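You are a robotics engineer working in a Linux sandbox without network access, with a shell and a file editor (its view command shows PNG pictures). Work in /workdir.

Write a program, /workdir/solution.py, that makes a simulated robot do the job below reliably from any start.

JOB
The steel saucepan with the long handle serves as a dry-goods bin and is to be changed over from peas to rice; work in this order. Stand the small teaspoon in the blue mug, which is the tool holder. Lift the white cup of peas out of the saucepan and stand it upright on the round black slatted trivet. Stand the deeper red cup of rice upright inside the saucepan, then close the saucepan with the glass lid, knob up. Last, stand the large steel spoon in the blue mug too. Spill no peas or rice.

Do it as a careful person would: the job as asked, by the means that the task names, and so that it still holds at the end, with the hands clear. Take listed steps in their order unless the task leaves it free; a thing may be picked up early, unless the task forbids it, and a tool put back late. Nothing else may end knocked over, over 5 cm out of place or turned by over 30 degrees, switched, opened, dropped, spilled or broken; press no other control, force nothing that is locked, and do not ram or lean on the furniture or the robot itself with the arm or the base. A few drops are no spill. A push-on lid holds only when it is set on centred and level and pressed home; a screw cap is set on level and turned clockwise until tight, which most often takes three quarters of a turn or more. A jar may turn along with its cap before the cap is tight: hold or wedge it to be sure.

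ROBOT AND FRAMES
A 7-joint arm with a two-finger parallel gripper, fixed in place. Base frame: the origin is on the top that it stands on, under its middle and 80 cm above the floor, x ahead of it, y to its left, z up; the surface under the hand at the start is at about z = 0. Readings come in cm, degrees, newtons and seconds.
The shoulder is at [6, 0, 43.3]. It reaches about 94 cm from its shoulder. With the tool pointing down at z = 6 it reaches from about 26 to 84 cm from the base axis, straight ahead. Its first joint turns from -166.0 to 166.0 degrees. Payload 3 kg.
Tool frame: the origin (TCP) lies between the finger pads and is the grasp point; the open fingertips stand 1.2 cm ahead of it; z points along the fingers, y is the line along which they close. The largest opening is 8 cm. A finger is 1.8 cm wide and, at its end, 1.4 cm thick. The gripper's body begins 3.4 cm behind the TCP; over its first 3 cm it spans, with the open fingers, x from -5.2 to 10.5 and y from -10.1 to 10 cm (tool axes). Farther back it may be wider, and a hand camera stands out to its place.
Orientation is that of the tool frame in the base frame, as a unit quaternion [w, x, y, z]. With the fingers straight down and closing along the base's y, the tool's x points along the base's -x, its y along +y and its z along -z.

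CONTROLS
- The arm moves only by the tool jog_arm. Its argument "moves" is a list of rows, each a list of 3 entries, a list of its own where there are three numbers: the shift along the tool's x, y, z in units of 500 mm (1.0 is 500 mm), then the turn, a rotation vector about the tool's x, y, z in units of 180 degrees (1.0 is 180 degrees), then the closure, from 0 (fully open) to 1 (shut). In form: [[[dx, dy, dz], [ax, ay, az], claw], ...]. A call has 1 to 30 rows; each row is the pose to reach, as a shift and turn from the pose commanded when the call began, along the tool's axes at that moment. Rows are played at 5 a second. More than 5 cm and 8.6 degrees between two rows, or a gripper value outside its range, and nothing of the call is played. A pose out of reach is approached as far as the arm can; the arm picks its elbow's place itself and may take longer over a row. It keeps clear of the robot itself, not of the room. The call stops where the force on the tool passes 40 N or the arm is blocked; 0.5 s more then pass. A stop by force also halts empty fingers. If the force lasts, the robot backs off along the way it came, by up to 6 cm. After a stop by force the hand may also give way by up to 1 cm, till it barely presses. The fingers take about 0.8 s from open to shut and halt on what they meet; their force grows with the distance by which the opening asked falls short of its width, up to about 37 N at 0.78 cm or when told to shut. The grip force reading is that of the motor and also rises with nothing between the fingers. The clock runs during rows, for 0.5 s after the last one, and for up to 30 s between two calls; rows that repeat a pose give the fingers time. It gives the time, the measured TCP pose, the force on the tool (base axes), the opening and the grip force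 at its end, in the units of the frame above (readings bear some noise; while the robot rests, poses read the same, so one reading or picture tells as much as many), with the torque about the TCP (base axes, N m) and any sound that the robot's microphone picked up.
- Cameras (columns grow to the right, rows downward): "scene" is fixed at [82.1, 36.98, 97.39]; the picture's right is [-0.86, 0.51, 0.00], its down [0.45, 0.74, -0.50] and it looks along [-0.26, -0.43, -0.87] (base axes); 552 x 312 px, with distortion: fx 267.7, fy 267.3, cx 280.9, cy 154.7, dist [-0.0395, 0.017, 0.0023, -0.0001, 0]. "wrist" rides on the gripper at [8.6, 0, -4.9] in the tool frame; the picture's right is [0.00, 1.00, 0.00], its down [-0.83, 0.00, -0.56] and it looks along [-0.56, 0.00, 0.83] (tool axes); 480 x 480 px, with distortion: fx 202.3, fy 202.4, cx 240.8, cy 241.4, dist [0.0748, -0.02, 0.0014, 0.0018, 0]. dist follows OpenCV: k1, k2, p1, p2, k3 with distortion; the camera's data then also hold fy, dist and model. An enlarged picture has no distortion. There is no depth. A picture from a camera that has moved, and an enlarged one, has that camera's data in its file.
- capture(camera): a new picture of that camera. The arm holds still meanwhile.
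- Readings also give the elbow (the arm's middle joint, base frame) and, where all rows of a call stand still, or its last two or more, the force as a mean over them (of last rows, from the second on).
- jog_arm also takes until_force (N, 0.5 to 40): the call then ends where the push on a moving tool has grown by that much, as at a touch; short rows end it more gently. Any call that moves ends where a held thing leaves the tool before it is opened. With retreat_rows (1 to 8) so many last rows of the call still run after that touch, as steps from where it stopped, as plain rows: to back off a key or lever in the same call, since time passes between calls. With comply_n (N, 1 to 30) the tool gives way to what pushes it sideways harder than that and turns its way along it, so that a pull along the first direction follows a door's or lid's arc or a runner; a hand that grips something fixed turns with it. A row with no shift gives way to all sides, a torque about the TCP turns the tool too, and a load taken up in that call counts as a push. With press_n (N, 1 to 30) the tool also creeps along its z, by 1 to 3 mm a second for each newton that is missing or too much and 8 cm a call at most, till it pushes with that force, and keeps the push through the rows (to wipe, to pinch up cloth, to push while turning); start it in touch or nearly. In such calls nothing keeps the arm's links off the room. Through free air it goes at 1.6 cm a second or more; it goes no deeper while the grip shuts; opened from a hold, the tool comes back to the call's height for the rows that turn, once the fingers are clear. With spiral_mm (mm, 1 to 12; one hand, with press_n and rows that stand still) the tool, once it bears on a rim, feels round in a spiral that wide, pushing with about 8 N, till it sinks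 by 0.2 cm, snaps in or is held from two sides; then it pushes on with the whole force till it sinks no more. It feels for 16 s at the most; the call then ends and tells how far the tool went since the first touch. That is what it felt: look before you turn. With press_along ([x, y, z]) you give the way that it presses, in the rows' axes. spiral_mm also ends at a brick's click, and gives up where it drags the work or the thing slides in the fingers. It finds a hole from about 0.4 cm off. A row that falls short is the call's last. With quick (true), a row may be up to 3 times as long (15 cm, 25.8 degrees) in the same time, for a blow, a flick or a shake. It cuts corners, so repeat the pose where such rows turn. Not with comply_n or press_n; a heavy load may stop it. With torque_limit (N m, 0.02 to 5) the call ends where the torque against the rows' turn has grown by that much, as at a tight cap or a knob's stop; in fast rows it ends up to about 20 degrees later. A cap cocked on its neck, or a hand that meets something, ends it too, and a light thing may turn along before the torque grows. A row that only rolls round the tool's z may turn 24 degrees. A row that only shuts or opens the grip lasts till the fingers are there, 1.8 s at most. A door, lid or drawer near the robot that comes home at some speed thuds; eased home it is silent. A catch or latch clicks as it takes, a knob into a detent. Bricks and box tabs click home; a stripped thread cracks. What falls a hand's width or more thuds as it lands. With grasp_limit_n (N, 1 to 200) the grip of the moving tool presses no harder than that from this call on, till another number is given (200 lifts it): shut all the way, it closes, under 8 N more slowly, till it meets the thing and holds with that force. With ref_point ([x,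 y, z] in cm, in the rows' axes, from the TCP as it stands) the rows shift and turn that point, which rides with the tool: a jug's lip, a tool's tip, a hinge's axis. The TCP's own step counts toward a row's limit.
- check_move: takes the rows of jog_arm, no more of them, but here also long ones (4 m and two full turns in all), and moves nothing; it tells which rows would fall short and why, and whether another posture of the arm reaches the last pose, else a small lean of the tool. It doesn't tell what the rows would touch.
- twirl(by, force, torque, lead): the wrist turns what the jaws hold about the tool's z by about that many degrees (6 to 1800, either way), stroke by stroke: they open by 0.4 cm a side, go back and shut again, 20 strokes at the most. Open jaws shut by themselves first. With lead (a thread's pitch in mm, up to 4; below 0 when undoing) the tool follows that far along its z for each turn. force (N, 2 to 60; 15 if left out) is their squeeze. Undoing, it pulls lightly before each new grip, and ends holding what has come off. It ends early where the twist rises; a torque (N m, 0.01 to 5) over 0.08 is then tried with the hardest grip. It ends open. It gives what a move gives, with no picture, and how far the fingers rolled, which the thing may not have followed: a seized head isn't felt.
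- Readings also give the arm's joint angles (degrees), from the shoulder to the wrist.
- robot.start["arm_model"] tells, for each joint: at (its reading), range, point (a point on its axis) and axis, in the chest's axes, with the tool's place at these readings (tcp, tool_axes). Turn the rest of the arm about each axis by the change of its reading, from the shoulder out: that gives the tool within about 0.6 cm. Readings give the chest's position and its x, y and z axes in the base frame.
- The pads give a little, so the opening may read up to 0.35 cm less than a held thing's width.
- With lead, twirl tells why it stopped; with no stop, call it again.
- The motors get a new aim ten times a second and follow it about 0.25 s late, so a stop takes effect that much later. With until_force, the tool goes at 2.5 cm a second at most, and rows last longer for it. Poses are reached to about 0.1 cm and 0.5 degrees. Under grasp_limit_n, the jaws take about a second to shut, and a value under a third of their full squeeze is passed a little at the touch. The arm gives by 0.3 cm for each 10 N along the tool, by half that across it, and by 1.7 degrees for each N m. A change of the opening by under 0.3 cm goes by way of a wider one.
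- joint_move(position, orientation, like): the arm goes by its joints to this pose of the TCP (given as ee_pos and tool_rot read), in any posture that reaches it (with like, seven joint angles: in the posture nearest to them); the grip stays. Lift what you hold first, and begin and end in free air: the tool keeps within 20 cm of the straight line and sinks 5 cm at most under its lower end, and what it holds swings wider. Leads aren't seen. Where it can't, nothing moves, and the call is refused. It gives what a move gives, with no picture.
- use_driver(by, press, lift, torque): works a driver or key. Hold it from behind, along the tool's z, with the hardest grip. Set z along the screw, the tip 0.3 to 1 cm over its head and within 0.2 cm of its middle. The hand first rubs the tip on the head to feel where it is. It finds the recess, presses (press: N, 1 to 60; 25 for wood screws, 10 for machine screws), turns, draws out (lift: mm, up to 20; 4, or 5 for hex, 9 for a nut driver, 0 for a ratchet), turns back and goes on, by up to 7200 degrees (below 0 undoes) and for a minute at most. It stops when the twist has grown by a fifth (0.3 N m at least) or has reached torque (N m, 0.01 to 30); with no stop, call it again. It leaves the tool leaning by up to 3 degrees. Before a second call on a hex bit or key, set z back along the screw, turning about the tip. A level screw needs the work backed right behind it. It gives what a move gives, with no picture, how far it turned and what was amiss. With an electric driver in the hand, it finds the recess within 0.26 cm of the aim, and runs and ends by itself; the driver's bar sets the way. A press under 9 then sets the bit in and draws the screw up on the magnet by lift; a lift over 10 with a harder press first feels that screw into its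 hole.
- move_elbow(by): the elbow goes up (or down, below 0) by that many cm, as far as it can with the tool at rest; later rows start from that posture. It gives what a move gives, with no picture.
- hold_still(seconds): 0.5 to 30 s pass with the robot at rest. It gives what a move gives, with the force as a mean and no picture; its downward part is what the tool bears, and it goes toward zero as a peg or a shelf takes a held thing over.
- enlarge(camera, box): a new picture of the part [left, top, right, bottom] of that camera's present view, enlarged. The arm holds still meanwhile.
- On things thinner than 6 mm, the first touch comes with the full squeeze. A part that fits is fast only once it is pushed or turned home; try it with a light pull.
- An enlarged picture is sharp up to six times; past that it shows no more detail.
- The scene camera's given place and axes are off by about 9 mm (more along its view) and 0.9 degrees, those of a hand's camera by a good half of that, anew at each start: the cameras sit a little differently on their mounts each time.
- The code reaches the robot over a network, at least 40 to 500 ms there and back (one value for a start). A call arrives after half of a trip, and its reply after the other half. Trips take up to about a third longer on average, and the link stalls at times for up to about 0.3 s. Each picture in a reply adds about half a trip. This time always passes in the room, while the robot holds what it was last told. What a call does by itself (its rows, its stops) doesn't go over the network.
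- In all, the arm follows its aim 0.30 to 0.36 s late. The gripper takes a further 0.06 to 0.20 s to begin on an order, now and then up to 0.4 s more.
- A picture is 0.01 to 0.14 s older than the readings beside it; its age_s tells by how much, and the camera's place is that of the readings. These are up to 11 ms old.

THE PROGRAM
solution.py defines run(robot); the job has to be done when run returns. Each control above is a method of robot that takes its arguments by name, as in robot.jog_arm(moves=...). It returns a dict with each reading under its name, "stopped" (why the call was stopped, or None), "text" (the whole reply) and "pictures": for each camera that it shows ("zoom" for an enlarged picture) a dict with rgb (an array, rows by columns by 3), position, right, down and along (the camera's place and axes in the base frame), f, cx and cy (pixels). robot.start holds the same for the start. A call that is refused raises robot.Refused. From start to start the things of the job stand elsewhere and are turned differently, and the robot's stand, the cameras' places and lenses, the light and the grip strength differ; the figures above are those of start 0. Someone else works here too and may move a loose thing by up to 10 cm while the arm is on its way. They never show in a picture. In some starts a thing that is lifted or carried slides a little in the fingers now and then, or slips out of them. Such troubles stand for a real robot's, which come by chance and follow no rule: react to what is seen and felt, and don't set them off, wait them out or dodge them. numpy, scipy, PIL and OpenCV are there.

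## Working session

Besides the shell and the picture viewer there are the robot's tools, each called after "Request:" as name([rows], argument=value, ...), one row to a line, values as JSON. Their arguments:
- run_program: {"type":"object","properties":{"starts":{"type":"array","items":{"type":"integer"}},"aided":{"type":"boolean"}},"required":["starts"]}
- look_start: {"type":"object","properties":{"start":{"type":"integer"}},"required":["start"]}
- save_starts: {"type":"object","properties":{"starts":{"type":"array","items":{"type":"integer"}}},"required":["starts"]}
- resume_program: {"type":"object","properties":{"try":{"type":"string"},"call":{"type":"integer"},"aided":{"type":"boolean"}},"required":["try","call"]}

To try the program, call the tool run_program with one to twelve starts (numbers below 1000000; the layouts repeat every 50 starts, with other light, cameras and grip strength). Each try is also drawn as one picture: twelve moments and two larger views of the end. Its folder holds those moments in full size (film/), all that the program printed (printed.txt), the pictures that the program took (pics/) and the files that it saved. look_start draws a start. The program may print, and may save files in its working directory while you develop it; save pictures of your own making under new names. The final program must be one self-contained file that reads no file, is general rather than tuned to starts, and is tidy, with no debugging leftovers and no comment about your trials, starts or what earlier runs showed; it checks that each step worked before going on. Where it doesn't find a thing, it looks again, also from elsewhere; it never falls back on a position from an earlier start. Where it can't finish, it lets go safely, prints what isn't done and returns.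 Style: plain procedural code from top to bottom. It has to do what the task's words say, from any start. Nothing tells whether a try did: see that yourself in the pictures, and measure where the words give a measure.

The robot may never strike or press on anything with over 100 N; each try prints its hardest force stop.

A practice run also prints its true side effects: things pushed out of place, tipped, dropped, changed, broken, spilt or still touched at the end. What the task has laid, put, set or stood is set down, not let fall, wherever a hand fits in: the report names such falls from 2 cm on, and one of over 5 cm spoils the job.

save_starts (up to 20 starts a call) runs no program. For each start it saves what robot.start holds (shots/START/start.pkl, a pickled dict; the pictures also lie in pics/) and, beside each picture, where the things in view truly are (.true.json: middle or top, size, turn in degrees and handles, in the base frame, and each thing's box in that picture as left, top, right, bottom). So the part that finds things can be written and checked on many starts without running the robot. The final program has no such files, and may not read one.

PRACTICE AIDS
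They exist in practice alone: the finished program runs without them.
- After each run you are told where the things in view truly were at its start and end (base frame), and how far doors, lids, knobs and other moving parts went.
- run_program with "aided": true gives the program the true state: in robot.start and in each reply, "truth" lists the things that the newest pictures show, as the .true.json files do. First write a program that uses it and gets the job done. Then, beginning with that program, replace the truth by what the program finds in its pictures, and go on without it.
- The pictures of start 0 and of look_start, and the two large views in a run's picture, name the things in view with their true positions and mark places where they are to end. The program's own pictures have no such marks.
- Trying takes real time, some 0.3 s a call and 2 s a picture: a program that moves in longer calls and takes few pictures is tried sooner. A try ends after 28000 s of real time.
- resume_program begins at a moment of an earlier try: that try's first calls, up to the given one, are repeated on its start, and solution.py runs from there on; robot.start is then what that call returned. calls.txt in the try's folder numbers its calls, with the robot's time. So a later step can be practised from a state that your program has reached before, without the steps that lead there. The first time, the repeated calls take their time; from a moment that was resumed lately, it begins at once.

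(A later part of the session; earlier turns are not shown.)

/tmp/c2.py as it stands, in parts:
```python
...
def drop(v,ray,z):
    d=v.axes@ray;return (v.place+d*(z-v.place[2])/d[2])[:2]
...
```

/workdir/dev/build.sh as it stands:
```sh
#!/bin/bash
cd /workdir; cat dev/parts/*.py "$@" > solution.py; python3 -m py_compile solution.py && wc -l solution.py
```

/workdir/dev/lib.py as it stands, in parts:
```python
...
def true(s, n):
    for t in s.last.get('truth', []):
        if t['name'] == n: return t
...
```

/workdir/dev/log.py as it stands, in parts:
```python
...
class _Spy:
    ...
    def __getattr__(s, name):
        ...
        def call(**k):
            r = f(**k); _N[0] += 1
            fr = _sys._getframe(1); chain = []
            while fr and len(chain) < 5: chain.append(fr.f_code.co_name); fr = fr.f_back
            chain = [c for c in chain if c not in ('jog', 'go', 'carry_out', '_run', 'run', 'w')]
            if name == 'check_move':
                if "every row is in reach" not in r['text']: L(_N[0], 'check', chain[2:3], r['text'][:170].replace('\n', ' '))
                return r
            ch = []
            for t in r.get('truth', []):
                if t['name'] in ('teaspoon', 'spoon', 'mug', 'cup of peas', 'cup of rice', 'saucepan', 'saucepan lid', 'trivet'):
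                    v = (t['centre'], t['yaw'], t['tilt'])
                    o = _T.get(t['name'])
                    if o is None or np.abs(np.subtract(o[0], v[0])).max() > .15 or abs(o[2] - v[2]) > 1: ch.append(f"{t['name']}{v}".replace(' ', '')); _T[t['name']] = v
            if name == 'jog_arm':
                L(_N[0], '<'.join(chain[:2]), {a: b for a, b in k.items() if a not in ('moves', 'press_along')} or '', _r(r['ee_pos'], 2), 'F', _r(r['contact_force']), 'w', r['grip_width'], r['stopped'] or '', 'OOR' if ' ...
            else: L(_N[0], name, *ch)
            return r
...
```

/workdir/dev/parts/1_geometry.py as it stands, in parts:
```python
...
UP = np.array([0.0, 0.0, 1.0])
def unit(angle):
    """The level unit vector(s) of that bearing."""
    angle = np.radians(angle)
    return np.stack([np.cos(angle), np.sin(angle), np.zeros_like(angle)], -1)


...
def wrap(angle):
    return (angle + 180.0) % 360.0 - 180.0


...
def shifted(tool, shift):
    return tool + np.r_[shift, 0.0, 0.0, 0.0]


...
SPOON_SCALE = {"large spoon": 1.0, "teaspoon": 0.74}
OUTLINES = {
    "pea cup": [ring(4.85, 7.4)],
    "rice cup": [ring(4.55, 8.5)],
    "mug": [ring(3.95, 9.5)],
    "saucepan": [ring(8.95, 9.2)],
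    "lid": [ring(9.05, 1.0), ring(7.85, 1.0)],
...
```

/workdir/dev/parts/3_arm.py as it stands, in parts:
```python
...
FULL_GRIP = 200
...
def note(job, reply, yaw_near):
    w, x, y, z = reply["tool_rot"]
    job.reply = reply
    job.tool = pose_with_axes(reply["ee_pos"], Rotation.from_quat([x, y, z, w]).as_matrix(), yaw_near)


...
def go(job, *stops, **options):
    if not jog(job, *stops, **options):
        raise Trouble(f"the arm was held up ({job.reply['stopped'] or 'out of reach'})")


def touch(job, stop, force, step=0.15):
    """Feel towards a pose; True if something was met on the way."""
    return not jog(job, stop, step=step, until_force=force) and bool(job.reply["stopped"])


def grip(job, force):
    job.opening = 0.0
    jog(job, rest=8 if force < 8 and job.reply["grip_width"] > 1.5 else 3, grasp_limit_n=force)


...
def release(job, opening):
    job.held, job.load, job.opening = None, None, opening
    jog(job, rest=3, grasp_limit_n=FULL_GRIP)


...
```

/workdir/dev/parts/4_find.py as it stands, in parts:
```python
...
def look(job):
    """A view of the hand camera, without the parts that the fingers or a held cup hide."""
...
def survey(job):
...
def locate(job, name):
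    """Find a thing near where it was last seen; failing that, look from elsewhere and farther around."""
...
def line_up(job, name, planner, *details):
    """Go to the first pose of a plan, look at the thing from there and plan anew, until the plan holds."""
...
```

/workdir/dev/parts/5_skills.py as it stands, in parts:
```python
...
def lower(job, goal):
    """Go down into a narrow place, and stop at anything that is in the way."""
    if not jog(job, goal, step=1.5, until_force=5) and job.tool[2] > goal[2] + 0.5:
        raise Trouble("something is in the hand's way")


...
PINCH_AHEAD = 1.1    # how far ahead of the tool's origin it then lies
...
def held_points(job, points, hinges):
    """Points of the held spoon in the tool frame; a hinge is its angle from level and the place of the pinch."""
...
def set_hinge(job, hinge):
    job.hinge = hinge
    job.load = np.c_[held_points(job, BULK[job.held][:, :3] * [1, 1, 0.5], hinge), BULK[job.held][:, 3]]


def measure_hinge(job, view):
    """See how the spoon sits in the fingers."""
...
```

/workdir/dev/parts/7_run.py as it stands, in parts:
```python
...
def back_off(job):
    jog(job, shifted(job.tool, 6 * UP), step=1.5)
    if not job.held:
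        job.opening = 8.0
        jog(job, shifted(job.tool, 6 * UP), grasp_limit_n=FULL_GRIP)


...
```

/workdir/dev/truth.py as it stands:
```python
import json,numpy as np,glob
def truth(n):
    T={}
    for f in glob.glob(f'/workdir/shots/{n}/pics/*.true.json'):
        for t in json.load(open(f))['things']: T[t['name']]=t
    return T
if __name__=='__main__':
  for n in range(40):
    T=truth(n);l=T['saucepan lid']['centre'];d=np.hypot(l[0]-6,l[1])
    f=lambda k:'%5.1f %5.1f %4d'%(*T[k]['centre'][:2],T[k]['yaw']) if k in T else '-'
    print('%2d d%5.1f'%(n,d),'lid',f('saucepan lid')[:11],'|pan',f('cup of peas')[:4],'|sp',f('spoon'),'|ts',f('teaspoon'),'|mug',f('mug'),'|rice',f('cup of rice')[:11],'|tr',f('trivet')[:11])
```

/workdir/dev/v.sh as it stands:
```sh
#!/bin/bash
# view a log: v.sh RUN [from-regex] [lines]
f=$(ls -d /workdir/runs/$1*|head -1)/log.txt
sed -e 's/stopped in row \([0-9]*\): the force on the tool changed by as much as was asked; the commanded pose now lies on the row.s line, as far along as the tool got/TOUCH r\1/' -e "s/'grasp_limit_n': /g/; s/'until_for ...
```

```bash
cd /workdir && python3 dev/truth.py | head -50; cat dev/lib.py | sed -n '/^def scoop/,/^def /p'; grep -n BOWL dev/lib.py; cat runs/025_start14/solution.py | tail -75
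```

```text
 0 d 85.2 lid  91.0   5.1 |pan  67. |sp  65.5   7.0  106 |ts  70.4  -6.0   -3 |mug  83.8 -22.1 -116 |rice  49.4 -23.4 |tr  28.8   2.9
 1 d 84.8 lid  90.8   0.3 |pan  57. |sp  59.3   4.5  143 |ts  76.0   4.2  -95 |mug  75.0 -22.8  -90 |rice  40.6 -30.6 |tr  28.5   0.3
 2 d113.1 lid 119.1  -0.5 |pan  77. |sp  80.0  -6.5    2 |ts  85.3   1.9    6 |mug  92.5 -19.9  -86 |rice  60.0 -20.8 |tr  45.6   5.2
 3 d 90.3 lid  96.3   1.9 |pan  62. |sp  61.3   2.1  -75 |ts  74.0   3.0  180 |mug  80.0 -22.8  -90 |rice  44.2 -11.2 |tr  25.9   2.2
 4 d100.3 lid 106.3   2.9 |pan  67. |sp  57.8   5.1   73 |ts  70.7   9.7  -37 |mug  85.0 -22.8  -90 |rice  51.0 -13.0 |tr  33.6   0.1
 5 d109.3 lid 115.3   2.8 |pan  67. |sp  69.7  -0.1  180 |ts  84.1   4.9   88 |mug  85.0 -22.8  -90 |rice  49.4 -26.3 |tr  33.8  -7.7
 6 d 92.1 lid  98.1   0.8 |pan  57. |sp  66.1  -5.4   -5 |ts  60.9   8.6   43 |mug  75.7 -19.5  -87 |rice  41.6 -18.1 |tr  26.7   0.7
 7 d 96.5 lid 102.5   0.3 |pan  62. |sp  64.7  -0.1  180 |ts  70.3   9.3 -149 |mug  77.5 -21.0 -103 |rice  45.2 -20.5 |tr  27.1   7.4
 8 d 87.5 lid  93.5   0.9 |pan  57. |sp  51.5  -1.4  -21 |ts  73.3  -1.5   92 |mug  73.2 -19.3  -73 |rice  41.3 -26.4 |tr  29.6   1.5
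 9 d 83.3 lid  89.3   1.6 |pan  57. |sp  55.2   2.9   78 |ts  69.3   5.9   62 |mug  75.0 -22.8  -90 |rice  39.3 -18.4 |tr  40.0   3.0
10 d 93.2 lid  99.1   5.1 |pan  52. |sp  60.1  -4.8   11 |ts  81.6  -0.4 -116 |mug  68.0 -22.0   93 |rice  34.4 -20.6 |tr  26.8   1.4
11 d 81.6 lid  87.5   4.6 |pan  47. |sp  49.7   0.0 -180 |ts  65.8  -1.1  -92 |mug  65.0 -22.8  -90 |rice  31.0 -13.0 |tr  30.0   3.0
12 d105.5 lid  74.2  80.5 |pan  60. |sp  57.5  50.4   43 |ts  53.7  58.0 -135 |mug  76.2  44.0  -45 |rice  50.1  19.8 |tr  15.7  22.9
13 d 90.6 lid  96.5   4.0 |pan  57. |sp  56.9   3.4  -50 |ts  79.3   5.7   79 |mug  75.0 -22.8  -90 |rice  41.7 -33.6 |tr  26.2   2.5
14 d108.1 lid 114.0   3.3 |pan  77. |sp  69.3   4.2 -125 |ts  82.1   0.0  -79 |mug  92.3 -25.1  -92 |rice  59.5 -21.8 |tr  40.1   2.4
15 d 79.5 lid  85.4   3.1 |pan  47. |sp  56.6   9.0   -7 |ts  54.9   0.2   -4 |mug  64.0 -19.5   83 |rice  29.4 -23.8 |tr  26.8   6.0
16 d 88.4 lid  94.4   1.0 |pan  62. |sp  70.6  -3.6  -12 |ts  65.9   4.9  -11 |mug  80.0 -22.8  -90 |rice  46.5 -16.4 |tr  41.6   3.0
17 d 79.2 lid  85.2   1.5 |pan  47. |sp  49.7  -0.1  180 |ts  56.6  11.9    9 |mug  63.4 -18.3  -93 |rice  30.5 -24.8 |tr  25.7   5.3
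18 d 98.9 lid 104.8   4.8 |pan  67. |sp  70.4  -2.6  -21 |ts  78.6   8.7 -167 |mug  85.0 -22.8  -90 |rice  51.0 -13.0 |tr  29.4   4.8
19 d102.9 lid 108.8   4.0 |pan  67. |sp  65.2   4.8  105 |ts  79.7  -3.5  -10 |mug  85.2 -21.4   94 |rice  51.2 -19.7 |tr  31.4   2.0
20 d 84.4 lid  90.4  -0.7 |pan  57. |sp  55.0   4.9   42 |ts  73.5  -0.8   86 |mug  75.0 -22.8  -90 |rice  41.2 -26.8 |tr  31.6   5.9
21 d 87.9 lid  93.8   3.6 |pan  57. |sp  64.3   9.8  176 |ts  69.0   3.0  180 |mug  72.3 -16.6   98 |rice  40.4 -16.1 |tr  34.9   3.7
22 d101.6 lid 107.6   1.8 |pan  62. |sp  82.4  -4.4  163 |ts  65.3   9.7 -142 |mug  80.0 -22.8  -90 |rice  46.0 -26.0 |tr  24.9   5.4
23 d 87.5 lid  93.5   1.6 |pan  57. |sp  53.0   4.1   48 |ts  77.5   3.3   91 |mug  73.6 -20.0   80 |rice  41.0 -13.0 |tr  29.4   5.7
24 d 83.3 lid  89.2   3.8 |pan  47. |sp  50.8  -2.5   24 |ts  55.7   7.4  176 |mug  63.6 -22.0   97 |rice  30.1 -31.4 |tr  24.1   5.0
25 d104.3 lid  76.4  76.9 |pan  53. |sp  39.0  42.4  140 |ts  64.8  53.9   61 |mug  67.3  36.1 -134 |rice  38.2  19.8 |tr  21.7  29.2
26 d 85.7 lid  91.7  -1.3 |pan  57. |sp  72.2   2.4   74 |ts  50.7   8.1   10 |mug  71.3 -22.6   91 |rice  39.3 -23.2 |tr  25.9   3.4
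27 d110.6 lid 116.6   3.2 |pan  77. |sp  79.7  -0.1  180 |ts  86.8   5.8  171 |mug  93.5 -19.2    3 |rice  62.1 -14.4 |tr  38.7   2.1
28 d110.2 lid 116.2   1.8 |pan  77. |sp  79.7  -0.1  180 |ts  89.0   3.0  180 |mug  91.5 -10.7   85 |rice  61.1 -30.8 |tr  42.8  -7.1
29 d 89.6 lid  95.6   1.2 |pan  57. |sp  56.3   5.1  -98 |ts  75.2   4.6   91 |mug  74.8 -16.1   87 |rice  41.0 -13.0 |tr  32.4   5.1
30 d 86.7 lid  92.7   0.6 |pan  47. |sp  53.3  -4.4  -15 |ts  75.0   4.3  -30 |mug  62.9 -22.8 -180 |rice  29.7 -18.1 |tr  25.4   4.5
31 d107.6 lid 113.5   4.3 |pan  67. |sp  68.1  -3.6    7 |ts  79.0   3.0  180 |mug  85.0 -22.8  -90 |rice  49.4 -16.9 |tr  33.0   1.5
32 d104.0 lid 109.9   5.2 |pan  57. |sp  53.6   4.6  -89 |ts  82.1   3.3    1 |mug  74.2 -16.2 -109 |rice  40.5 -16.2 |tr  36.0   4.1
33 d107.4 lid 113.4   2.0 |pan  62. |sp  68.1  -5.3    2 |ts  63.2   3.4    7 |mug  79.0 -19.8  -71 |rice  46.0 -13.0 |tr  30.6   3.9
34 d 90.9 lid  96.9   1.9 |pan  62. |sp  60.8   5.8   95 |ts  74.1   5.2   85 |mug  80.0 -22.8  -90 |rice  45.8 -11.5 |tr  26.8   4.9
35 d 91.9 lid  97.9   0.4 |pan  57. |sp  59.7  -0.1  180 |ts  57.3   7.7  157 |mug  74.2 -19.4  -82 |rice  41.2 -20.3 |tr  27.0   4.2
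36 d 96.5 lid 102.5   2.8 |pan  67. |sp  55.9   2.3 -119 |ts  75.7   9.8 -158 |mug  85.0 -22.8  -90 |rice  49.9 -24.4 |tr  26.8   1.6
37 d110.8 lid 116.8   0.0 |pan  77. |sp  79.7  -0.1  180 |ts  81.8  10.2  -18 |mug  93.4 -11.4   68 |rice  61.0 -13.0 |tr  50.4   4.9
38 d 87.9 lid  93.8   5.0 |pan  57. |sp  54.5   7.7   25 |ts  73.0   7.2   98 |mug  73.6 -21.5   -3 |rice  39.3 -29.9 |tr  26.4  -5.1
39 d 85.6 lid  91.5   3.0 |pan  62. |sp  52.8   2.9  -72 |ts  70.1  11.6    2 |mug  79.3 -24.1  -84 |rice  44.7 -21.7 |tr  26.5  -0.6
def scoop(edge, toward, yaw, slope, lean=45):
    u = unit(toward)
    S = (Rotation.from_rotvec([-u[1] * slope, u[0] * slope, 0], degrees=True) * Rotation.from_euler('z', yaw, degrees=True)).as_matrix()
    B = BOWL @ S.T; front = B[np.argmax(B[:, :2] @ u)]
    pivot = np.array([*(edge - front[:2]), -B[:, 2].min()])
    g = np.radians(90 - lean) - np.arcsin(-S[2, 0])
    z = S[:, 0] * np.cos(g) - S[:, 2] * np.sin(g); y = -S[:, 1]
    return as_pose(pivot - 1.08 * z, np.c_[np.cross(y, z), y, z], 180)
64:BOWL = np.stack([14.55 + 3.15 * _r * np.cos(_t), 1.95 * _r * np.sin(_t), 4.18 - np.sqrt(4.3 ** 2 - (3.15 * _r) ** 2)], -1).reshape(-1, 3)
68:    B = BOWL @ S.T; front = B[np.argmax(B[:, :2] @ u)]
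    s = robot.start; q = s['joint angles']
    return SimpleNamespace(robot=robot, last=s, aim=read_pose(s, q[0] + q[2] - q[6]), claw=0.0, model=s['arm_model'], chest=np.array(s['chest position']))
def rows_for(origin, poses, claw):
    R = axes(origin)
    return [[(R.T @ (p[:3] - origin[:3]) / 50).tolist(), (Rotation.from_matrix(R.T @ axes(p)).as_rotvec() / np.pi).tolist(), float(claw)] for p in poses]
def between(a, stops, step, turn):
    out = []
    for b in stops:
        d = b - a; n = int(np.ceil(max(np.linalg.norm(d[:3]) / step, (abs(d[3]) + np.hypot(*d[4:])) / turn, 1e-6)))
        out += [a + d * k / n for k in range(1, n + 1)]; a = b
    return out
def move(s, *stops, step=4.0, turn=8.0, claw=None, hold=0, **opt):
    s.claw = s.claw if claw is None else claw
    path = between(s.aim, stops or [s.aim], step, turn); path += [path[-1]] * hold
    while path:
        n = 20 if len(path) > 20 and abs(path[min(29, len(path) - 1)][3:] - s.aim[3:]).sum() > 170 else 30
        part, path = path[:n], path[n:]
        s.last = s.robot.jog_arm(moves=rows_for(s.aim, part, s.claw), **opt)
        s.aim = part[-1]
        if s.last['stopped'] or 'out of reach' in s.last['text'] or 'press_n' in opt:
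            s.aim = read_pose(s.last, s.aim[3]); return False
    return True
def shifted(p, d): return p + np.array([*d, 0, 0, 0], float)
def proj(p, P):
    P = np.atleast_2d(P) - p['position']
    x = P @ p['right']; y = P @ p['down']; z = P @ p['along']; x = x / z; y = y / z
    k1, k2, p1, p2, k3 = p.get('dist', np.zeros(5))
    r = x * x + y * y; f = 1 + k1 * r + k2 * r * r + k3 * r ** 3
    return np.c_[p['cx'] + p['f'] * (x * f + 2 * p1 * x * y + p2 * (r + 2 * x * x)), p['cy'] + p.get('fy', p['f']) * (y * f + p1 * (r + 2 * y * y) + 2 * p2 * x * y)]
def true(s, n):
    for t in s.last.get('truth', []):
        if t['name'] == n: return t
def show(s, n):
    t = true(s, n); return (t['centre'], t['yaw'], t['tilt']) if t else None
def zoom(s, cam, P, w):
    p = s.robot.capture(camera=cam)['pictures'][cam] 
    u, v = proj(p, P)[0]; h = w if cam == "wrist" else w * .57; H, W = p["rgb"].shape[:2]; u = np.clip(u, w, W - w); v = np.clip(v, h, H - h)
    s.last = s.robot.enlarge(camera=cam, box=[int(u - w), int(v - h), int(u + w), int(v + h)])
def as_pose(place, R, yaw_near):
    side = np.hypot(*R[:2, 2]); lean = R[:2, 2] / max(side, 1e-9) * np.degrees(np.arctan2(side, -R[2, 2]))
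    twist = (axes(pose([0, 0, 0], 0, lean)) @ DOWN).T @ R @ DOWN
    return pose(place, yaw_near + wrap(bearing(twist[:, 0]) - yaw_near), lean)
_r, _t = np.meshgrid(np.linspace(0, 1, 9), np.radians(np.arange(0, 360, 5)))
BOWL = np.stack([14.55 + 3.15 * _r * np.cos(_t), 1.95 * _r * np.sin(_t), 4.18 - np.sqrt(4.3 ** 2 - (3.15 * _r) ** 2)], -1).reshape(-1, 3)
def scoop(edge, toward, yaw, slope, lean=45):
    u = unit(toward)
    S = (Rotation.from_rotvec([-u[1] * slope, u[0] * slope, 0], degrees=True) * Rotation.from_euler('z', yaw, degrees=True)).as_matrix()
    B = BOWL @ S.T; front = B[np.argmax(B[:, :2] @ u)]
    pivot = np.array([*(edge - front[:2]), -B[:, 2].min()])
    g = np.radians(90 - lean) - np.arcsin(-S[2, 0])
    z = S[:, 0] * np.cos(g) - S[:, 2] * np.sin(g); y = -S[:, 1]
    return as_pose(pivot - 1.08 * z, np.c_[np.cross(y, z), y, z], 180)
def run(robot):
    s=begin(robot);s.claw=1;s.aim=read_pose(robot.start,180)
    def rep(t,pr=True):
        l=true(s,'saucepan lid');p=true(s,'spoon');c=np.array(l['centre'][:2])
        if pr:print(t,'p',p['tilt'],p['centre'][2],c,'moved %.2f'%((c-c0)@u),l['foot_top_z'][1],'w',s.last['grip_width'],'oor' if 'out of reach' in s.last['text'] else '')
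        return c
    c=rep('0',False)
    move(s,scoop(np.array([99,6]),0,0,33),step=2)
    for side,phi,psi,sl in ((1,30,0,36),(1,30,0,44),(1,45,0,42),(-1,20,0,38)):
        rad=bearing(c-[6,0]);yaw=rad-side*psi
        U=lambda f:unit(rad-side*f)
        c0=c;u=U(phi)
        H=lambda r,a:scoop(c0-r*u,rad-side*phi,yaw,a)
        print('--',side,phi,psi,sl,H(8.3,sl).round(1))
        move(s,H(11,33),step=1.5,grasp_limit_n=200)
        move(s,hold=2,grasp_limit_n=2.5);move(s,H(11,sl),step=.7,hold=1);move(s,hold=2,grasp_limit_n=15)
        move(s,H(8.3,sl),step=.6,hold=1);rep('in')
        move(s,*[H(8.3-k*.05,a) for k,a in enumerate(np.linspace(sl,13,5))],step=.7,hold=1);c=rep('up')
        P=c+8.05*u
        move(s,*[scoop(P-(16.6-.3*(phi-f)/20)*U(f),rad-side*f,yaw,13) for f in np.linspace(phi,phi/2,5)[1:]],step=.8,hold=1);c=rep('sw')
        move(s,shifted(s.aim,[-2,0,0]),step=1,hold=1);c=rep('out',False)
        move(s,hold=3,grasp_limit_n=2.5)
        move(s,scoop(c-11*U(phi/2),rad,yaw,22),scoop(c-11*U(phi/2),rad,yaw,33),step=.7,hold=1)
```

```bash
cd /workdir && ls runs/029_start1/pics | head -40; cat runs/029_start1/calls.txt | sed -n 38,48p | cut -c1-150; python3 -c "
import json;d=json.load(open('shots/1/pics/000_scene.true.json'));print([t for t in (d if isinstance(d,list) else d['things']) if 'spoon' in t['name']])"; dev/v.sh 029 '^89 ' 100 200 | sed -n '12,80p'
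```

```text
000_scene.json
000_scene.png
000_wrist.json
000_wrist.png
003_wrist.json
003_wrist.png
006_wrist.json
006_wrist.png
008_wrist.json
008_wrist.png
011_wrist.json
011_wrist.png
014_wrist.json
014_wrist.png
017_wrist.json
017_wrist.png
019_wrist.json
019_wrist.png
028_wrist.json
028_wrist.png
051_wrist.json
051_wrist.png
055_wrist.json
055_wrist.png
071_wrist.json
071_wrist.png
074_wrist.json
074_wrist.png
083_wrist.json
083_wrist.png
087_wrist.json
087_wrist.png
101_wrist.json
101_wrist.png
110_wrist.json
110_wrist.png
116_wrist.json
116_wrist.png
119_wrist.json
119_wrist.png
38 111.8 s capture
39 113.9 s check_move
40 116.6 s jog_arm
41 117.1 s capture
42 119.2 s check_move
43 121.0 s jog_arm
44 126.0 s jog_arm
45 128.4 s jog_arm
46 133.1 s jog_arm
47 137.5 s jog_arm
48 139.3 s jog_arm
[{'name': 'teaspoon', 'centre': [76.0, 4.2, 0.7], 'size': [14.0, 2.9, 1.4], 'yaw': -95.0, 'tilt': 0, 'foot_top_z': [0.0, 1.4], 'handles': [[76.1, 6.1, 0.7]], 'box': [209, 215, 222, 266]}, {'name': 'spoon', 'centre': [59.3, 4.5, 0.9], 'size': [18.9, 3.9, 1.8], 'yaw': 143.0, 'tilt': 0, 'foot_top_z': [0.0, 1.8], 'handles': [[61.4, 2.9, 0.8]], 'box': [252, 218, 328, 249]}]
 * plan_set_down [[53.4,-16.9,8.0,-119.8,5.6,-3.2]] 0.5s
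101 travel<line_up [53.38,-16.88,19.11] F [0.3,0.6,-1.4] w 0.46 cupofrice([57.0,-18.9,15.8],-161.0,0)
 * search ('saucepan',[57.01,-19.11,0.0,0.0],0.77) 0.0s
 * plan_set_down [[53.4,-17.0,8.0,-119.8,5.6,-3.2]] 0.7s
104 set_down<move_cup [53.37,-17.01,18.93] F [0.6,0.5,-2.1] w 0.46 cupofrice([56.9,-19.0,15.6],-161.0,1)
105 lower<set_down {u5} [53.33,-17.07,9.5] F [0.2,-0.9,-1.5] w 0.46 cupofrice([56.8,-19.1,6.1],-162.0,1)
106 touch<set_down {u4} [53.4,-17.02,8.13] F [0.4,-0.4,-1.0] w 0.46 TOUCH r13 cupofrice([56.9,-19.1,4.8],-162.0,0)
107 release<set_down {g200} [53.42,-17.02,8.15] F [-0.6,0.3,0.8] w 1.97 
108 set_down<move_cup [53.47,-17.01,11.94] F [0.0,-0.7,0.6] w 1.97 
109 set_down<move_cup [53.38,-17.09,20.09] F [0.1,-0.4,-0.1] w 7.99 
 * search ('rice cup',[56.88,-19.16,0.5,0.0],0.56) 0.0s
 * plan_knob_grasp [[90.8,0.3,5.0,180.2,30.0,0.1]] 0.8s
 * plan_knob_grasp [[90.8,0.3,5.0,180.2,30.0,0.1]] 0.6s
113 travel<line_up [69.62,-9.53,20.07] F [0.0,-0.2,-0.9] w 7.99 
114 travel<line_up [85.8,-2.1,20.05] F [0.0,0.1,-0.3] w 7.99 
115 travel<line_up [90.94,0.33,15.05] F [0.3,-0.2,-0.4] w 7.99 
 * search ('lid',[90.77,0.27,0.0,0.0],0.71) 0.1s
 * plan_knob_grasp [[90.8,0.3,5.0,180.2,30.0,0.1]] 0.6s
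118 take<close_saucepan {g200} [90.71,0.22,14.94] F [0.1,-0.5,-0.7] w 6.97 
119 lower<take {u5} [90.77,0.3,4.98] F [-1.0,-0.4,0.1] w 6.97 
120 grip<take {g200} [90.77,0.32,4.99] F [0.2,-0.6,-0.4] w 3.99 
121 take<close_saucepan [90.79,0.24,7.36] F [0.5,-1.0,0.8] w 0.0 stopped in row 5: the held thing left the tool; the commanded pose is now the measured one saucepanlid([90.8,0.5,2.9],11.0,0)
122 back_off [90.76,0.3,13.34] F [0.9,-1.2,0.1] w 0.0 
123 back_off {g200} [90.76,0.39,19.2] F [0.0,0.6,-0.9] w 7.94 
 * plan_knob_grasp [[90.8,0.3,5.0,180.2,30.0,0.1]] 0.3s
 * plan_knob_grasp [[90.8,0.3,5.0,180.2,30.0,0.1]] 0.3s
126 travel<line_up [90.75,0.07,15.05] F [-0.2,0.1,-0.1] w 7.94 
 * search ('lid',[90.74,0.44,0.0,0.0],0.72) 0.0s
 * plan_knob_grasp [[90.7,0.4,5.0,180.3,30.0,0.2]] 0.5s
129 take<close_saucepan {g200} [90.72,0.48,15.06] F [-0.1,-0.2,0.1] w 6.99 
130 lower<take {u5} [90.72,0.52,5.07] F [-0.2,-0.3,-0.1] w 6.99 
131 grip<take {g200} [90.73,0.51,5.1] F [-0.2,-0.2,-0.3] w 4.04 
132 take<close_saucepan [90.74,0.42,7.06] F [0.6,0.9,-2.9] w 4.04 saucepanlid([90.8,0.4,4.9],11.0,0)
133 check ['plan_set_down'] would fall short: row 2,3,4,5 (row 2: joint 1,7 at its end (1 is at the shoulder); short by 11.1 cm and 1.0 degrees; another posture of the arm reaches the last pose)
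134 check ['plan_set_down'] would fall short: row 2,3,4,5 (row 2: joint 1,7 at its end (1 is at the shoulder); short by 5.1 cm and 1.0 degrees; another posture of the arm reaches the last pose)
135 check ['plan_set_down'] would fall short: row 3,4,5 (row 3: joint 1,7 at its end (1 is at the shoulder); short by 5.1 cm and 4.0 degrees; another posture of the arm reaches the last pose)
136 check ['plan_set_down'] would fall short: row 4 (row 4: joint 1,7 at its end (1 is at the shoulder); short by 0.6 cm and 0.0 degrees; another posture of the arm reaches the last pose)
 * plan_set_down [[57.0,-19.1,13.6,120.3,15.1,-25.9]] 2.3s
138 travel<line_up [88.87,-0.89,24.82] F [0.3,0.4,0.6] w 0.0 stopped in row 8: the held thing left the tool; the commanded pose is now the measured one saucepanlid([90.9,0.0,2.9],9.0,0)
139 back_off [88.9,-0.87,30.75] F [-0.6,-0.2,-0.7] w 0.0 
140 back_off {g200} [88.8,-0.74,36.73] F [-0.3,0.4,-0.2] w 8.05 
 * plan_knob_grasp [[90.7,0.4,5.0,180.3,30.0,0.2]] 0.3s
 * plan_knob_grasp [[90.7,0.4,5.0,180.3,30.0,0.2]] 0.3s
143 travel<line_up [90.62,0.25,15.07] F [-0.3,-0.1,0.0] w 8.05 
 * search ('lid',[90.82,-0.03,0.0,0.0],0.69) 0.1s
 * plan_knob_grasp [[90.8,-0.0,5.0,180.0,30.0,-0.0]] 0.4s
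146 take<close_saucepan {g200} [90.92,0.04,14.99] F [0.0,-0.5,-0.2] w 6.97 
147 lower<take {u5} [90.96,-0.05,4.94] F [-0.6,0.2,0.2] w 6.97 saucepanlid([96.1,-2.3,2.9],8.0,0)
148 grip<take {g200} [90.97,-0.03,4.95] F [0.0,-0.1,-0.4] w 0.01 
149 take<close_saucepan [90.9,-0.08,6.91] F [-0.3,0.8,-0.5] w 0.01 
150 back_off [90.9,-0.06,12.89] F [-0.5,-0.4,0.5] w 0.01 
151 back_off {g200} [90.98,-0.08,18.92] F [0.5,0.3,-0.3] w 8.04 
 * plan_knob_grasp [[90.8,-0.0,5.0,180.0,30.0,-0.0]] 0.3s
 * plan_knob_grasp [[90.8,-0.0,5.0,180.0,30.0,-0.0]] 0.3s
154 travel<line_up [90.74,-0.08,15.07] F [-0.4,-0.6,-0.5] w 8.04 
 * search ('lid',[96.04,-2.33,0.0,0.0],0.76) 0.1s
 * plan_knob_grasp None 0.0s
```

```bash
cd /workdir && cat > dev/t_elbow.py <<'EOF'

def run(robot):
    job = SimpleNamespace(robot=robot, mount=np.zeros(6), spots={}, in_mug=[], held=None, load=None, opening=8.0)
    joints = robot.start["joint angles"]
    note(job, robot.start, joints[0] + joints[2] - joints[6])
    print(job.tool.round(1), joints, robot.start["elbow"], [j["range"] for j in robot.start.get("arm_model", {}).get("joints", [])] if isinstance(robot.start.get("arm_model"), dict) else '')
    r = robot.move_elbow(by=40)
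    print(r["text"])
    r = robot.move_elbow(by=40)
    print(r["text"][:300])
EOF
dev/build.sh dev/t_elbow.py; python3 -c "
import pickle;s=pickle.load(open('shots/1/start.pkl','rb'));m=s['arm_model'];print(m if not isinstance(m,dict) else {k:(v if k!='joints' else [j['range'] for j in v]) for k,v in m.items()})" | cut -c1-900
```

```text
942 solution.py
{'at': [7.36, -18.88, -34.58, 144.8, -13.43, 51.68, -17.36], 'range': [[-164.0, 164.0], [-99.0, 99.0], [-164.0, 164.0], [6.0, 174.0], [-164.0, 164.0], [-33.0, 179.0], [-209.0, 119.0]], 'point': [[6.0, 0.0, 0.0], [6.0, 0.0, 0.0], [-4.14, -1.31, 29.9], [2.83, -5.13, 32.1], [35.79, -17.4, 14.61], [35.79, -17.4, 14.61], [44.2, -20.01, 3.91]], 'axis': [[0.0, 0.0, 1.0], [-0.1281, 0.9918, 0.0], [-0.321, -0.0415, 0.9462], [0.4271, 0.8854, 0.1837], [0.7496, -0.233, -0.6196], [0.2979, 0.9546, 0.0014], [0.001, 0.0011, -1.0]], 'slides': [False, False, False, False, False, False, False], 'tcp': [44.21, -20.0, -6.09], 'tool_axes': [[-1.0, -0.0005, -0.001], [-0.0005, 1.0, 0.0011], [0.001, 0.0011, -1.0]]}
```

Request:
resume_program(try="029_start1", call=126, aided=true)

```text
start 1: the program ran to its end; ended at 290 s after 2 calls; force stops 1, the hardest at 40 N; side effects: saucepan lid was dropped, not set down; pea cup was dragged, not carried; saucepan lid was let fall 8 cm into its place; picture: runs/030_start1/film.png
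truly, at the start (base frame, cm): teaspoon middle [76.0, 4.2, 0.7], turned -95.0 degrees; mug middle [75.0, -22.8, 4.8], turned -90.0 degrees; cup of peas middle [57.0, -19.0, 4.3], turned 180.0 degrees; trivet middle [28.5, 0.3, 0.9], turned -131.0 degrees; cup of rice middle [40.6, -30.6, 4.3], turned 171.0 degrees; saucepan middle [57.0, -27.3, 4.9], turned -90.0 degrees; saucepan lid middle [90.8, 0.3, 2.9], turned 12.0 degrees; spoon middle [59.3, 4.5, 0.9], turned 143.0 degrees; aluminium pot middle [15.0, -41.5, 18.4], turned -180.0 degrees; quail egg middle [16.8, -45.9, 20.0], turned 25.0 degrees; quail egg middle [14.6, -44.5, 19.0], turned -111.0 degrees; left burner knob middle [15.0, -18.9, 5.1], turned to 0.0 degrees (shut 0.0, open 160.0); quail egg middle [12.9, -46.3, 20.3], turned -171.0 degrees; skimmer middle [6.3, -38.5, 24.2], turned 149.0 degrees; quail egg middle [12.1, -44.4, 18.3], turned 93.0 degrees; burner cap middle [15.0, -41.5, 10.8], turned 180.0 degrees
truly, at the end (base frame, cm): teaspoon middle [68.3, -22.3, 0.8], turned 60.0 degrees; mug middle [75.0, -22.8, 4.8], turned -90.0 degrees; cup of peas middle [55.9, -22.7, 4.3], turned 175.0 degrees; trivet middle [28.5, 0.3, 0.9], turned -131.0 degrees; cup of rice middle [40.6, -30.6, 4.3], turned 171.0 degrees; saucepan middle [55.1, -31.1, 4.9], turned -95.0 degrees; saucepan lid middle [90.5, 2.3, 2.9], turned 13.0 degrees; spoon middle [59.3, 4.5, 0.9], turned 143.0 degrees; garlic bulb middle [88.0, -21.0, 4.4], turned -160.0 degrees; onion middle [108.0, -20.0, 5.7], turned -180.0 degrees; wooden board middle [98.0, -25.0, 0.9], turned -178.0 degrees; carrot middle [98.0, -31.0, 3.4], turned -172.0 degrees; mortar middle [75.0, -38.0, 4.3], turned 180.0 degrees
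truly, parts that move: left burner knob turns from 0 (shut) to 160 (open) degrees: 0 at the start, 0 to 0 on the way, 0 at the end; left pot cupboard door turns from 0 (shut) to 108 (open) degrees: 0 at the start, 0 to 0 on the way, 0 at the end
[ 89.5   2.   14.5 207.2  28.8   0.5] [-17.5, 70.9, 27.6, 64.0, -48.2, 25.0, -181.3] [38.14, -6.24, 46.8] []
time_s: 288.2
ee_pos: [89.47, 2.05, 14.51]
tool_rot: [0.053, 0.941, 0.229, 0.243]
contact_force: [0.7, -0.1, 0.0]
ft_torque: [0.0, 0.02, -0.01]
grip_width: 8.01
finger_force: 0.0
joint angles: [-7.0, 66.7, 11.2, 66.7, -22.0, 19.3, -193.4]
elbow: [38.0, -2.3, 48.22]
out of reach, approached as far as the arm can: row 1
chest position: [-0.01, -0.01, 43.31]
chest axes: [[1.0, 0.0, 0.0], [0.0, 1.0, 0.0], [0.0, 0.0, 1.0]]
stops so far: 1, the hardest at 40 N
time_s: 289.5
ee_pos: [89.47, 2.05, 14.51]
tool_rot: [0.054, 0.941, 0.228, 0.243]
contact_force: [-0.8, -0.5, 0.2]
ft_torque: [-0.01, 0.0, 0.01]
grip_width: 8.01
finger_force: 0.0
joint angles: [-7.0, 66.7, 11.2, 66.7, -22.1, 19.4, -193.3]
elbow: [38.26, -2.48, 48.28]
out of reach, approached as far
```

View /workdir/runs/029_start1/pics/028_wrist.png

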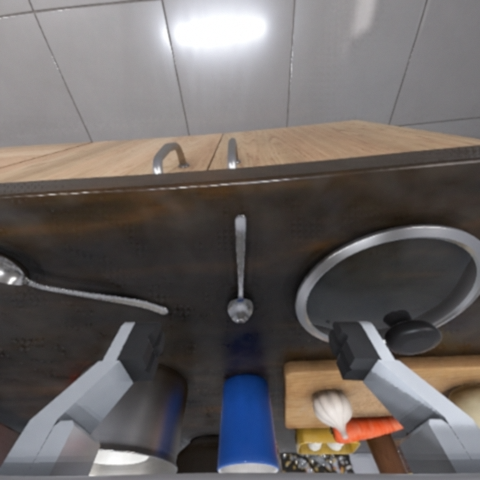

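```bash
cd /workdir
python3 - <<'EOF'
import re
p='dev/log.py'; s=open(p).read()
s=s.replace("""'w', r['grip_width'], r['stopped'] or ''""","""'w', r['grip_width'], ('J%s' % np.round(r['joint angles']).astype(int).tolist() if 'travel' in chain[:1] and abs(r['joint angles'][2]) > 45 else ''), r['stopped'] or ''""")
s=s.replace("""            return r
        return call""","""            return r
        return call
def TRUE(name): return _T.get(name)""")
open(p,'w').write(s)
EOF
cat > dev/t_pivot.py <<'EOF'

def run(robot):
    global PINCH
    robot = _Spy(robot)
    job = SimpleNamespace(robot=robot, mount=np.zeros(6), spots={}, in_mug=[], held=None, load=None, opening=8.0)
    joints = robot.start["joint angles"]
    note(job, robot.start, joints[0] + joints[2] - joints[6])
    survey(job)
    for name, true in (("teaspoon", "teaspoon"), ("large spoon", "spoon")):
        for force, PINCH in ((1.5, 1.4), (1, 1.4), (1.5, 2), (1, 2), (1, 2.6), (1, 3.2), (1, 1.0)):
          try:
            hover, low = line_up(job, name, plan_pinch, name, (-1, 1))
            job.opening = 2.4
            go(job, hover, rest=3, grasp_limit_n=FULL_GRIP)
            lower(job, shifted(low, 0.8 * UP))
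            touch(job, shifted(low, -0.6 * UP), 2)
            grip(job, force)
            w0, f0, base = job.reply["grip_width"], job.reply["finger_force"], job.tool
            job.held, job.side = name, 1 if abs(wrap(low[3] - job.spots[name][3])) > 90 else -1
            set_hinge(job, [66, PINCH])
            rise = held_points(job, OUTLINES[name][0], job.hinge)[:, 2].max() - PINCH_AHEAD
            go(job, shifted(job.tool, rise * UP), step=0.8, rest=3)
            ok = measure_hinge(job, look(job))
            a = TRUE(true)[2]; w1 = job.reply["grip_width"]
            go(job, shifted(job.tool, 2 * UP), step=0.8, rest=3)
            b = TRUE(true)[2]
            print(name[:3], force, PINCH, 'w', w0, w1, 'f', f0, 'tilt', a, b, 'seen', ok, np.round(job.hinge, 1), job.side)
            away = unit(job.spots[name][3]); L_ = 19 * SPOON_SCALE[name] - PINCH
            arc = [shifted(base, L_ * (np.sin(t) * UP + (1 - np.cos(t)) * 0 * away) + 0.1 * UP) for t in np.radians([75, 60, 45, 30, 15, 0])]
            arc = [shifted(p, -away * k) for p, k in zip(arc, (0, 3, 4, 4, 4, 4))]
            go(job, shifted(base, (rise - .3) * UP + 2 * away), shifted(base, (rise - 1.5) * UP), shifted(base, .1 * UP), step=0.8)
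            release(job, 2.4)
            go(job, shifted(job.tool, 3 * UP)); job.opening = 8.0; go(job, shifted(job.tool, 7 * UP))
            locate(job, name)
          except Trouble as t:
            print(name, force, PINCH, t); back_off(job)
EOF
dev/build.sh dev/log.py dev/t_pivot.py
```

```text
1013 solution.py
```

Request:
run_program(starts=[9,26], aided=true)

```text
start 9: the program ran to its end; ended at 323 s after 141 calls; force stops 0; side effects: none; picture: runs/031_start9/film.png
truly, at the start (base frame, cm): teaspoon middle [69.3, 5.9, 0.7], turned 62.0 degrees; mug middle [75.0, -22.8, 4.8], turned -90.0 degrees; cup of peas middle [57.0, -19.0, 4.3], turned 180.0 degrees; trivet middle [40.0, 3.0, 0.9], turned 180.0 degrees; cup of rice middle [39.3, -18.4, 4.3], turned -130.0 degrees; saucepan middle [57.0, -27.3, 4.9], turned -90.0 degrees; saucepan lid middle [89.3, 1.6, 2.9], turned -174.0 degrees; spoon middle [55.2, 2.9, 0.9], turned 78.0 degrees
truly, at the end (base frame, cm): teaspoon middle [66.3, 0.9, 0.7], turned 64.0 degrees; mug middle [75.0, -22.8, 4.8], turned -90.0 degrees; cup of peas middle [57.0, -19.0, 4.3], turned 180.0 degrees; trivet middle [40.0, 3.0, 0.9], turned 180.0 degrees; cup of rice middle [39.3, -18.4, 4.3], turned -130.0 degrees; saucepan middle [57.0, -27.3, 4.9], turned -90.0 degrees; saucepan lid middle [89.3, 1.6, 2.9], turned -174.0 degrees; spoon middle [48.8, -8.0, 0.9], turned 49.0 degrees
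truly, parts that move: right pot cupboard door turns from 0 (shut) to 108 (open) degrees: 0 at the start, 0 to 0 on the way, 0 at the end; left burner knob turns from 0 (shut) to 160 (open) degrees: 0 at the start, 0 to 0 on the way, 0 at the end
tea 1.5 1.4 w 0.57 0.57 f 4.2 tilt 21 21 seen False [66.   1.4] -1
tea 1 1.4 w 0.85 0.85 f 28.0 tilt 3 3 seen False [66.   1.4] 1
tea 1.5 2 w 0.83 0.83 f 16.9 tilt 1 1 seen False [66  2] 1
tea 1 2 w 0.81 0.81 f 28.5 tilt 1 1 seen False [66  2] 1
tea 1 2.6 w 0.89 0.89 f 5.0 tilt 60 62 seen True [61.5  2.6] 1
teaspoon 1 3.2 the hand finds no way to the teaspoon
tea 1 1.0 w 0.92 0.93 f 4.2 tilt 66 67 seen True [64.7  1.1] 1
large spoon 1.5 1.4 the hand finds no way to the large spoon
large spoon 1 1.4 the hand finds no way to the large spoon
large spoon 1.5 2 the hand finds no way to the large spoon
large spoon 1 2 the hand finds no way to the large spoon
large spoon 1 2.6 the hand finds no way to the large spoon
lar 1 3.2 w 1.2 1.2 f 0.7 tilt 62 80 seen True [63.2  3.5] 1
large spoon 1 3.2 the large spoon slipped out of the fingers
large spoon 1 1.0 the hand finds no way to the large spoon

start 26: the program crashed; ended at 190 s after 86 calls; force stops 1, the hardest at 53 N; side effects: none; picture: runs/031_start26/film.png
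truly, at the start (base frame, cm): teaspoon middle [50.7, 8.1, 0.7], turned 10.0 degrees; mug middle [71.3, -22.6, 4.8], turned 91.0 degrees; cup of peas middle [57.0, -19.0, 4.3], turned 180.0 degrees; trivet middle [25.9, 3.4, 0.9], turned -23.0 degrees; cup of rice middle [39.3, -23.2, 4.3], turned -23.0 degrees; saucepan middle [57.0, -27.3, 4.9], turned -90.0 degrees; saucepan lid middle [91.7, -1.3, 2.9], turned 6.0 degrees; spoon middle [72.2, 2.4, 0.9], turned 74.0 degrees; aluminium pot middle [15.0, -41.5, 18.4], turned -180.0 degrees; left burner knob middle [15.0, -18.9, 5.1], turned to 0.0 degrees (shut 0.0, open 160.0); quail egg middle [12.9, -46.3, 20.3], turned -171.0 degrees; burner cap middle [15.0, -41.5, 10.8], turned 180.0 degrees; pan support middle [13.7, -41.5, 11.0], turned 180.0 degrees; skimmer middle [6.3, -38.5, 24.2], turned 149.0 degrees; pestle middle [45.0, -55.0, 1.9], turned -180.0 degrees
truly, at the end (base frame, cm): mug middle [71.3, -22.6, 4.8], turned 91.0 degrees; cup of peas middle [57.0, -19.0, 4.3], turned 180.0 degrees; trivet middle [25.9, 3.4, 0.9], turned -23.0 degrees; cup of rice middle [39.3, -23.2, 4.3], turned -23.0 degrees; saucepan middle [57.0, -27.3, 4.9], turned -90.0 degrees; saucepan lid middle [91.7, -1.3, 2.9], turned 6.0 degrees; spoon middle [69.2, -12.7, 0.9], turned 79.0 degrees; garlic bulb middle [88.0, -21.0, 4.4], turned -160.0 degrees; mortar middle [75.0, -38.0, 4.3], turned 180.0 degrees; wooden board middle [98.0, -25.0, 0.9], turned -178.0 degrees; carrot middle [98.0, -31.0, 3.4], turned -172.0 degrees; onion middle [108.0, -20.0, 5.7], turned -180.0 degrees
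truly, parts that move: left burner knob turns from 0 (shut) to 160 (open) degrees: 0 at the start, 0 to 0 on the way, 0 at the end
teaspoon 1.5 1.4 the teaspoon slipped out of the fingers
teaspoon 1 1.4 the teaspoon slipped out of the fingers
tea 1.5 2 w 0.94 0.94 f 1.5 tilt 61 86 seen False [66  2] -1
teaspoon 1.5 2 the teaspoon slipped out of the fingers
teaspoon 1 2 the hand finds no way to the teaspoon
teaspoon 1 2.6 the hand finds no way to the teaspoon
teaspoon 1 3.2 the hand finds no way to the teaspoon
teaspoon 1 1.0 the hand finds no way to the teaspoon
lar 1.5 1.4 w 1.25 1.26 f 2.3 tilt 64 85 seen False [66.   1.4] 1
large spoon 1.5 1.4 the arm was held up (stopped in row 12: the force on the tool passed its limit at 53 N (the readings are from after the stop); the commanded pose is now the measured one)
Traceback (most recent call last):
  File "solution.py", line 1008, in run
    go(job, shifted(base, (rise - .3) * UP + 2 * away), shifted(base, (rise - 1.5) * UP), shifted(base, .1 * UP), step=0.8)
    ~~^^^^^^^^^^^^^^^^^^^^^^^^^^^^^^^^^^^^^^^^^^^^^^^^^^^^^^^^^^^^^^^^^^^^^^^^^^^^^^^^^^^^^^^^^^^^^^^^^^^^^^^^^^^^^^^^^^^^^
  File "solution.py", line 391, in go
    raise Trouble(f"the arm was held up ({job.reply['stopped'] or 'out of reach'})")
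<run_path>.Trouble: the arm was held up (stopped in row 12: the force on the tool passed its limit at 53 N (the readings are from after the stop); the commanded pose is now the measured one)

During handling of the above exception, another exception occurred:

Traceback (most recent call last):
  File "solution.py", line 1013, in run
    print(name, force, PINCH, t); back_off(job)
                                  ~~~~~~~~^^^^^
  File "solution.py", line 900, in back_off
    jog(job, shifted(job.tool, 6 * UP), step=1.5)
    ~~~^^^^^^^^^^^^^^^^^^^^^^^^^^^^^^^^^^^^^^^^^^
  File "solution.py", line 383, in jog
    raise Trouble(f"the {lost} slipped out of the fingers")
<run_path>.Trouble: the large spoon slipped out of the fingers
```

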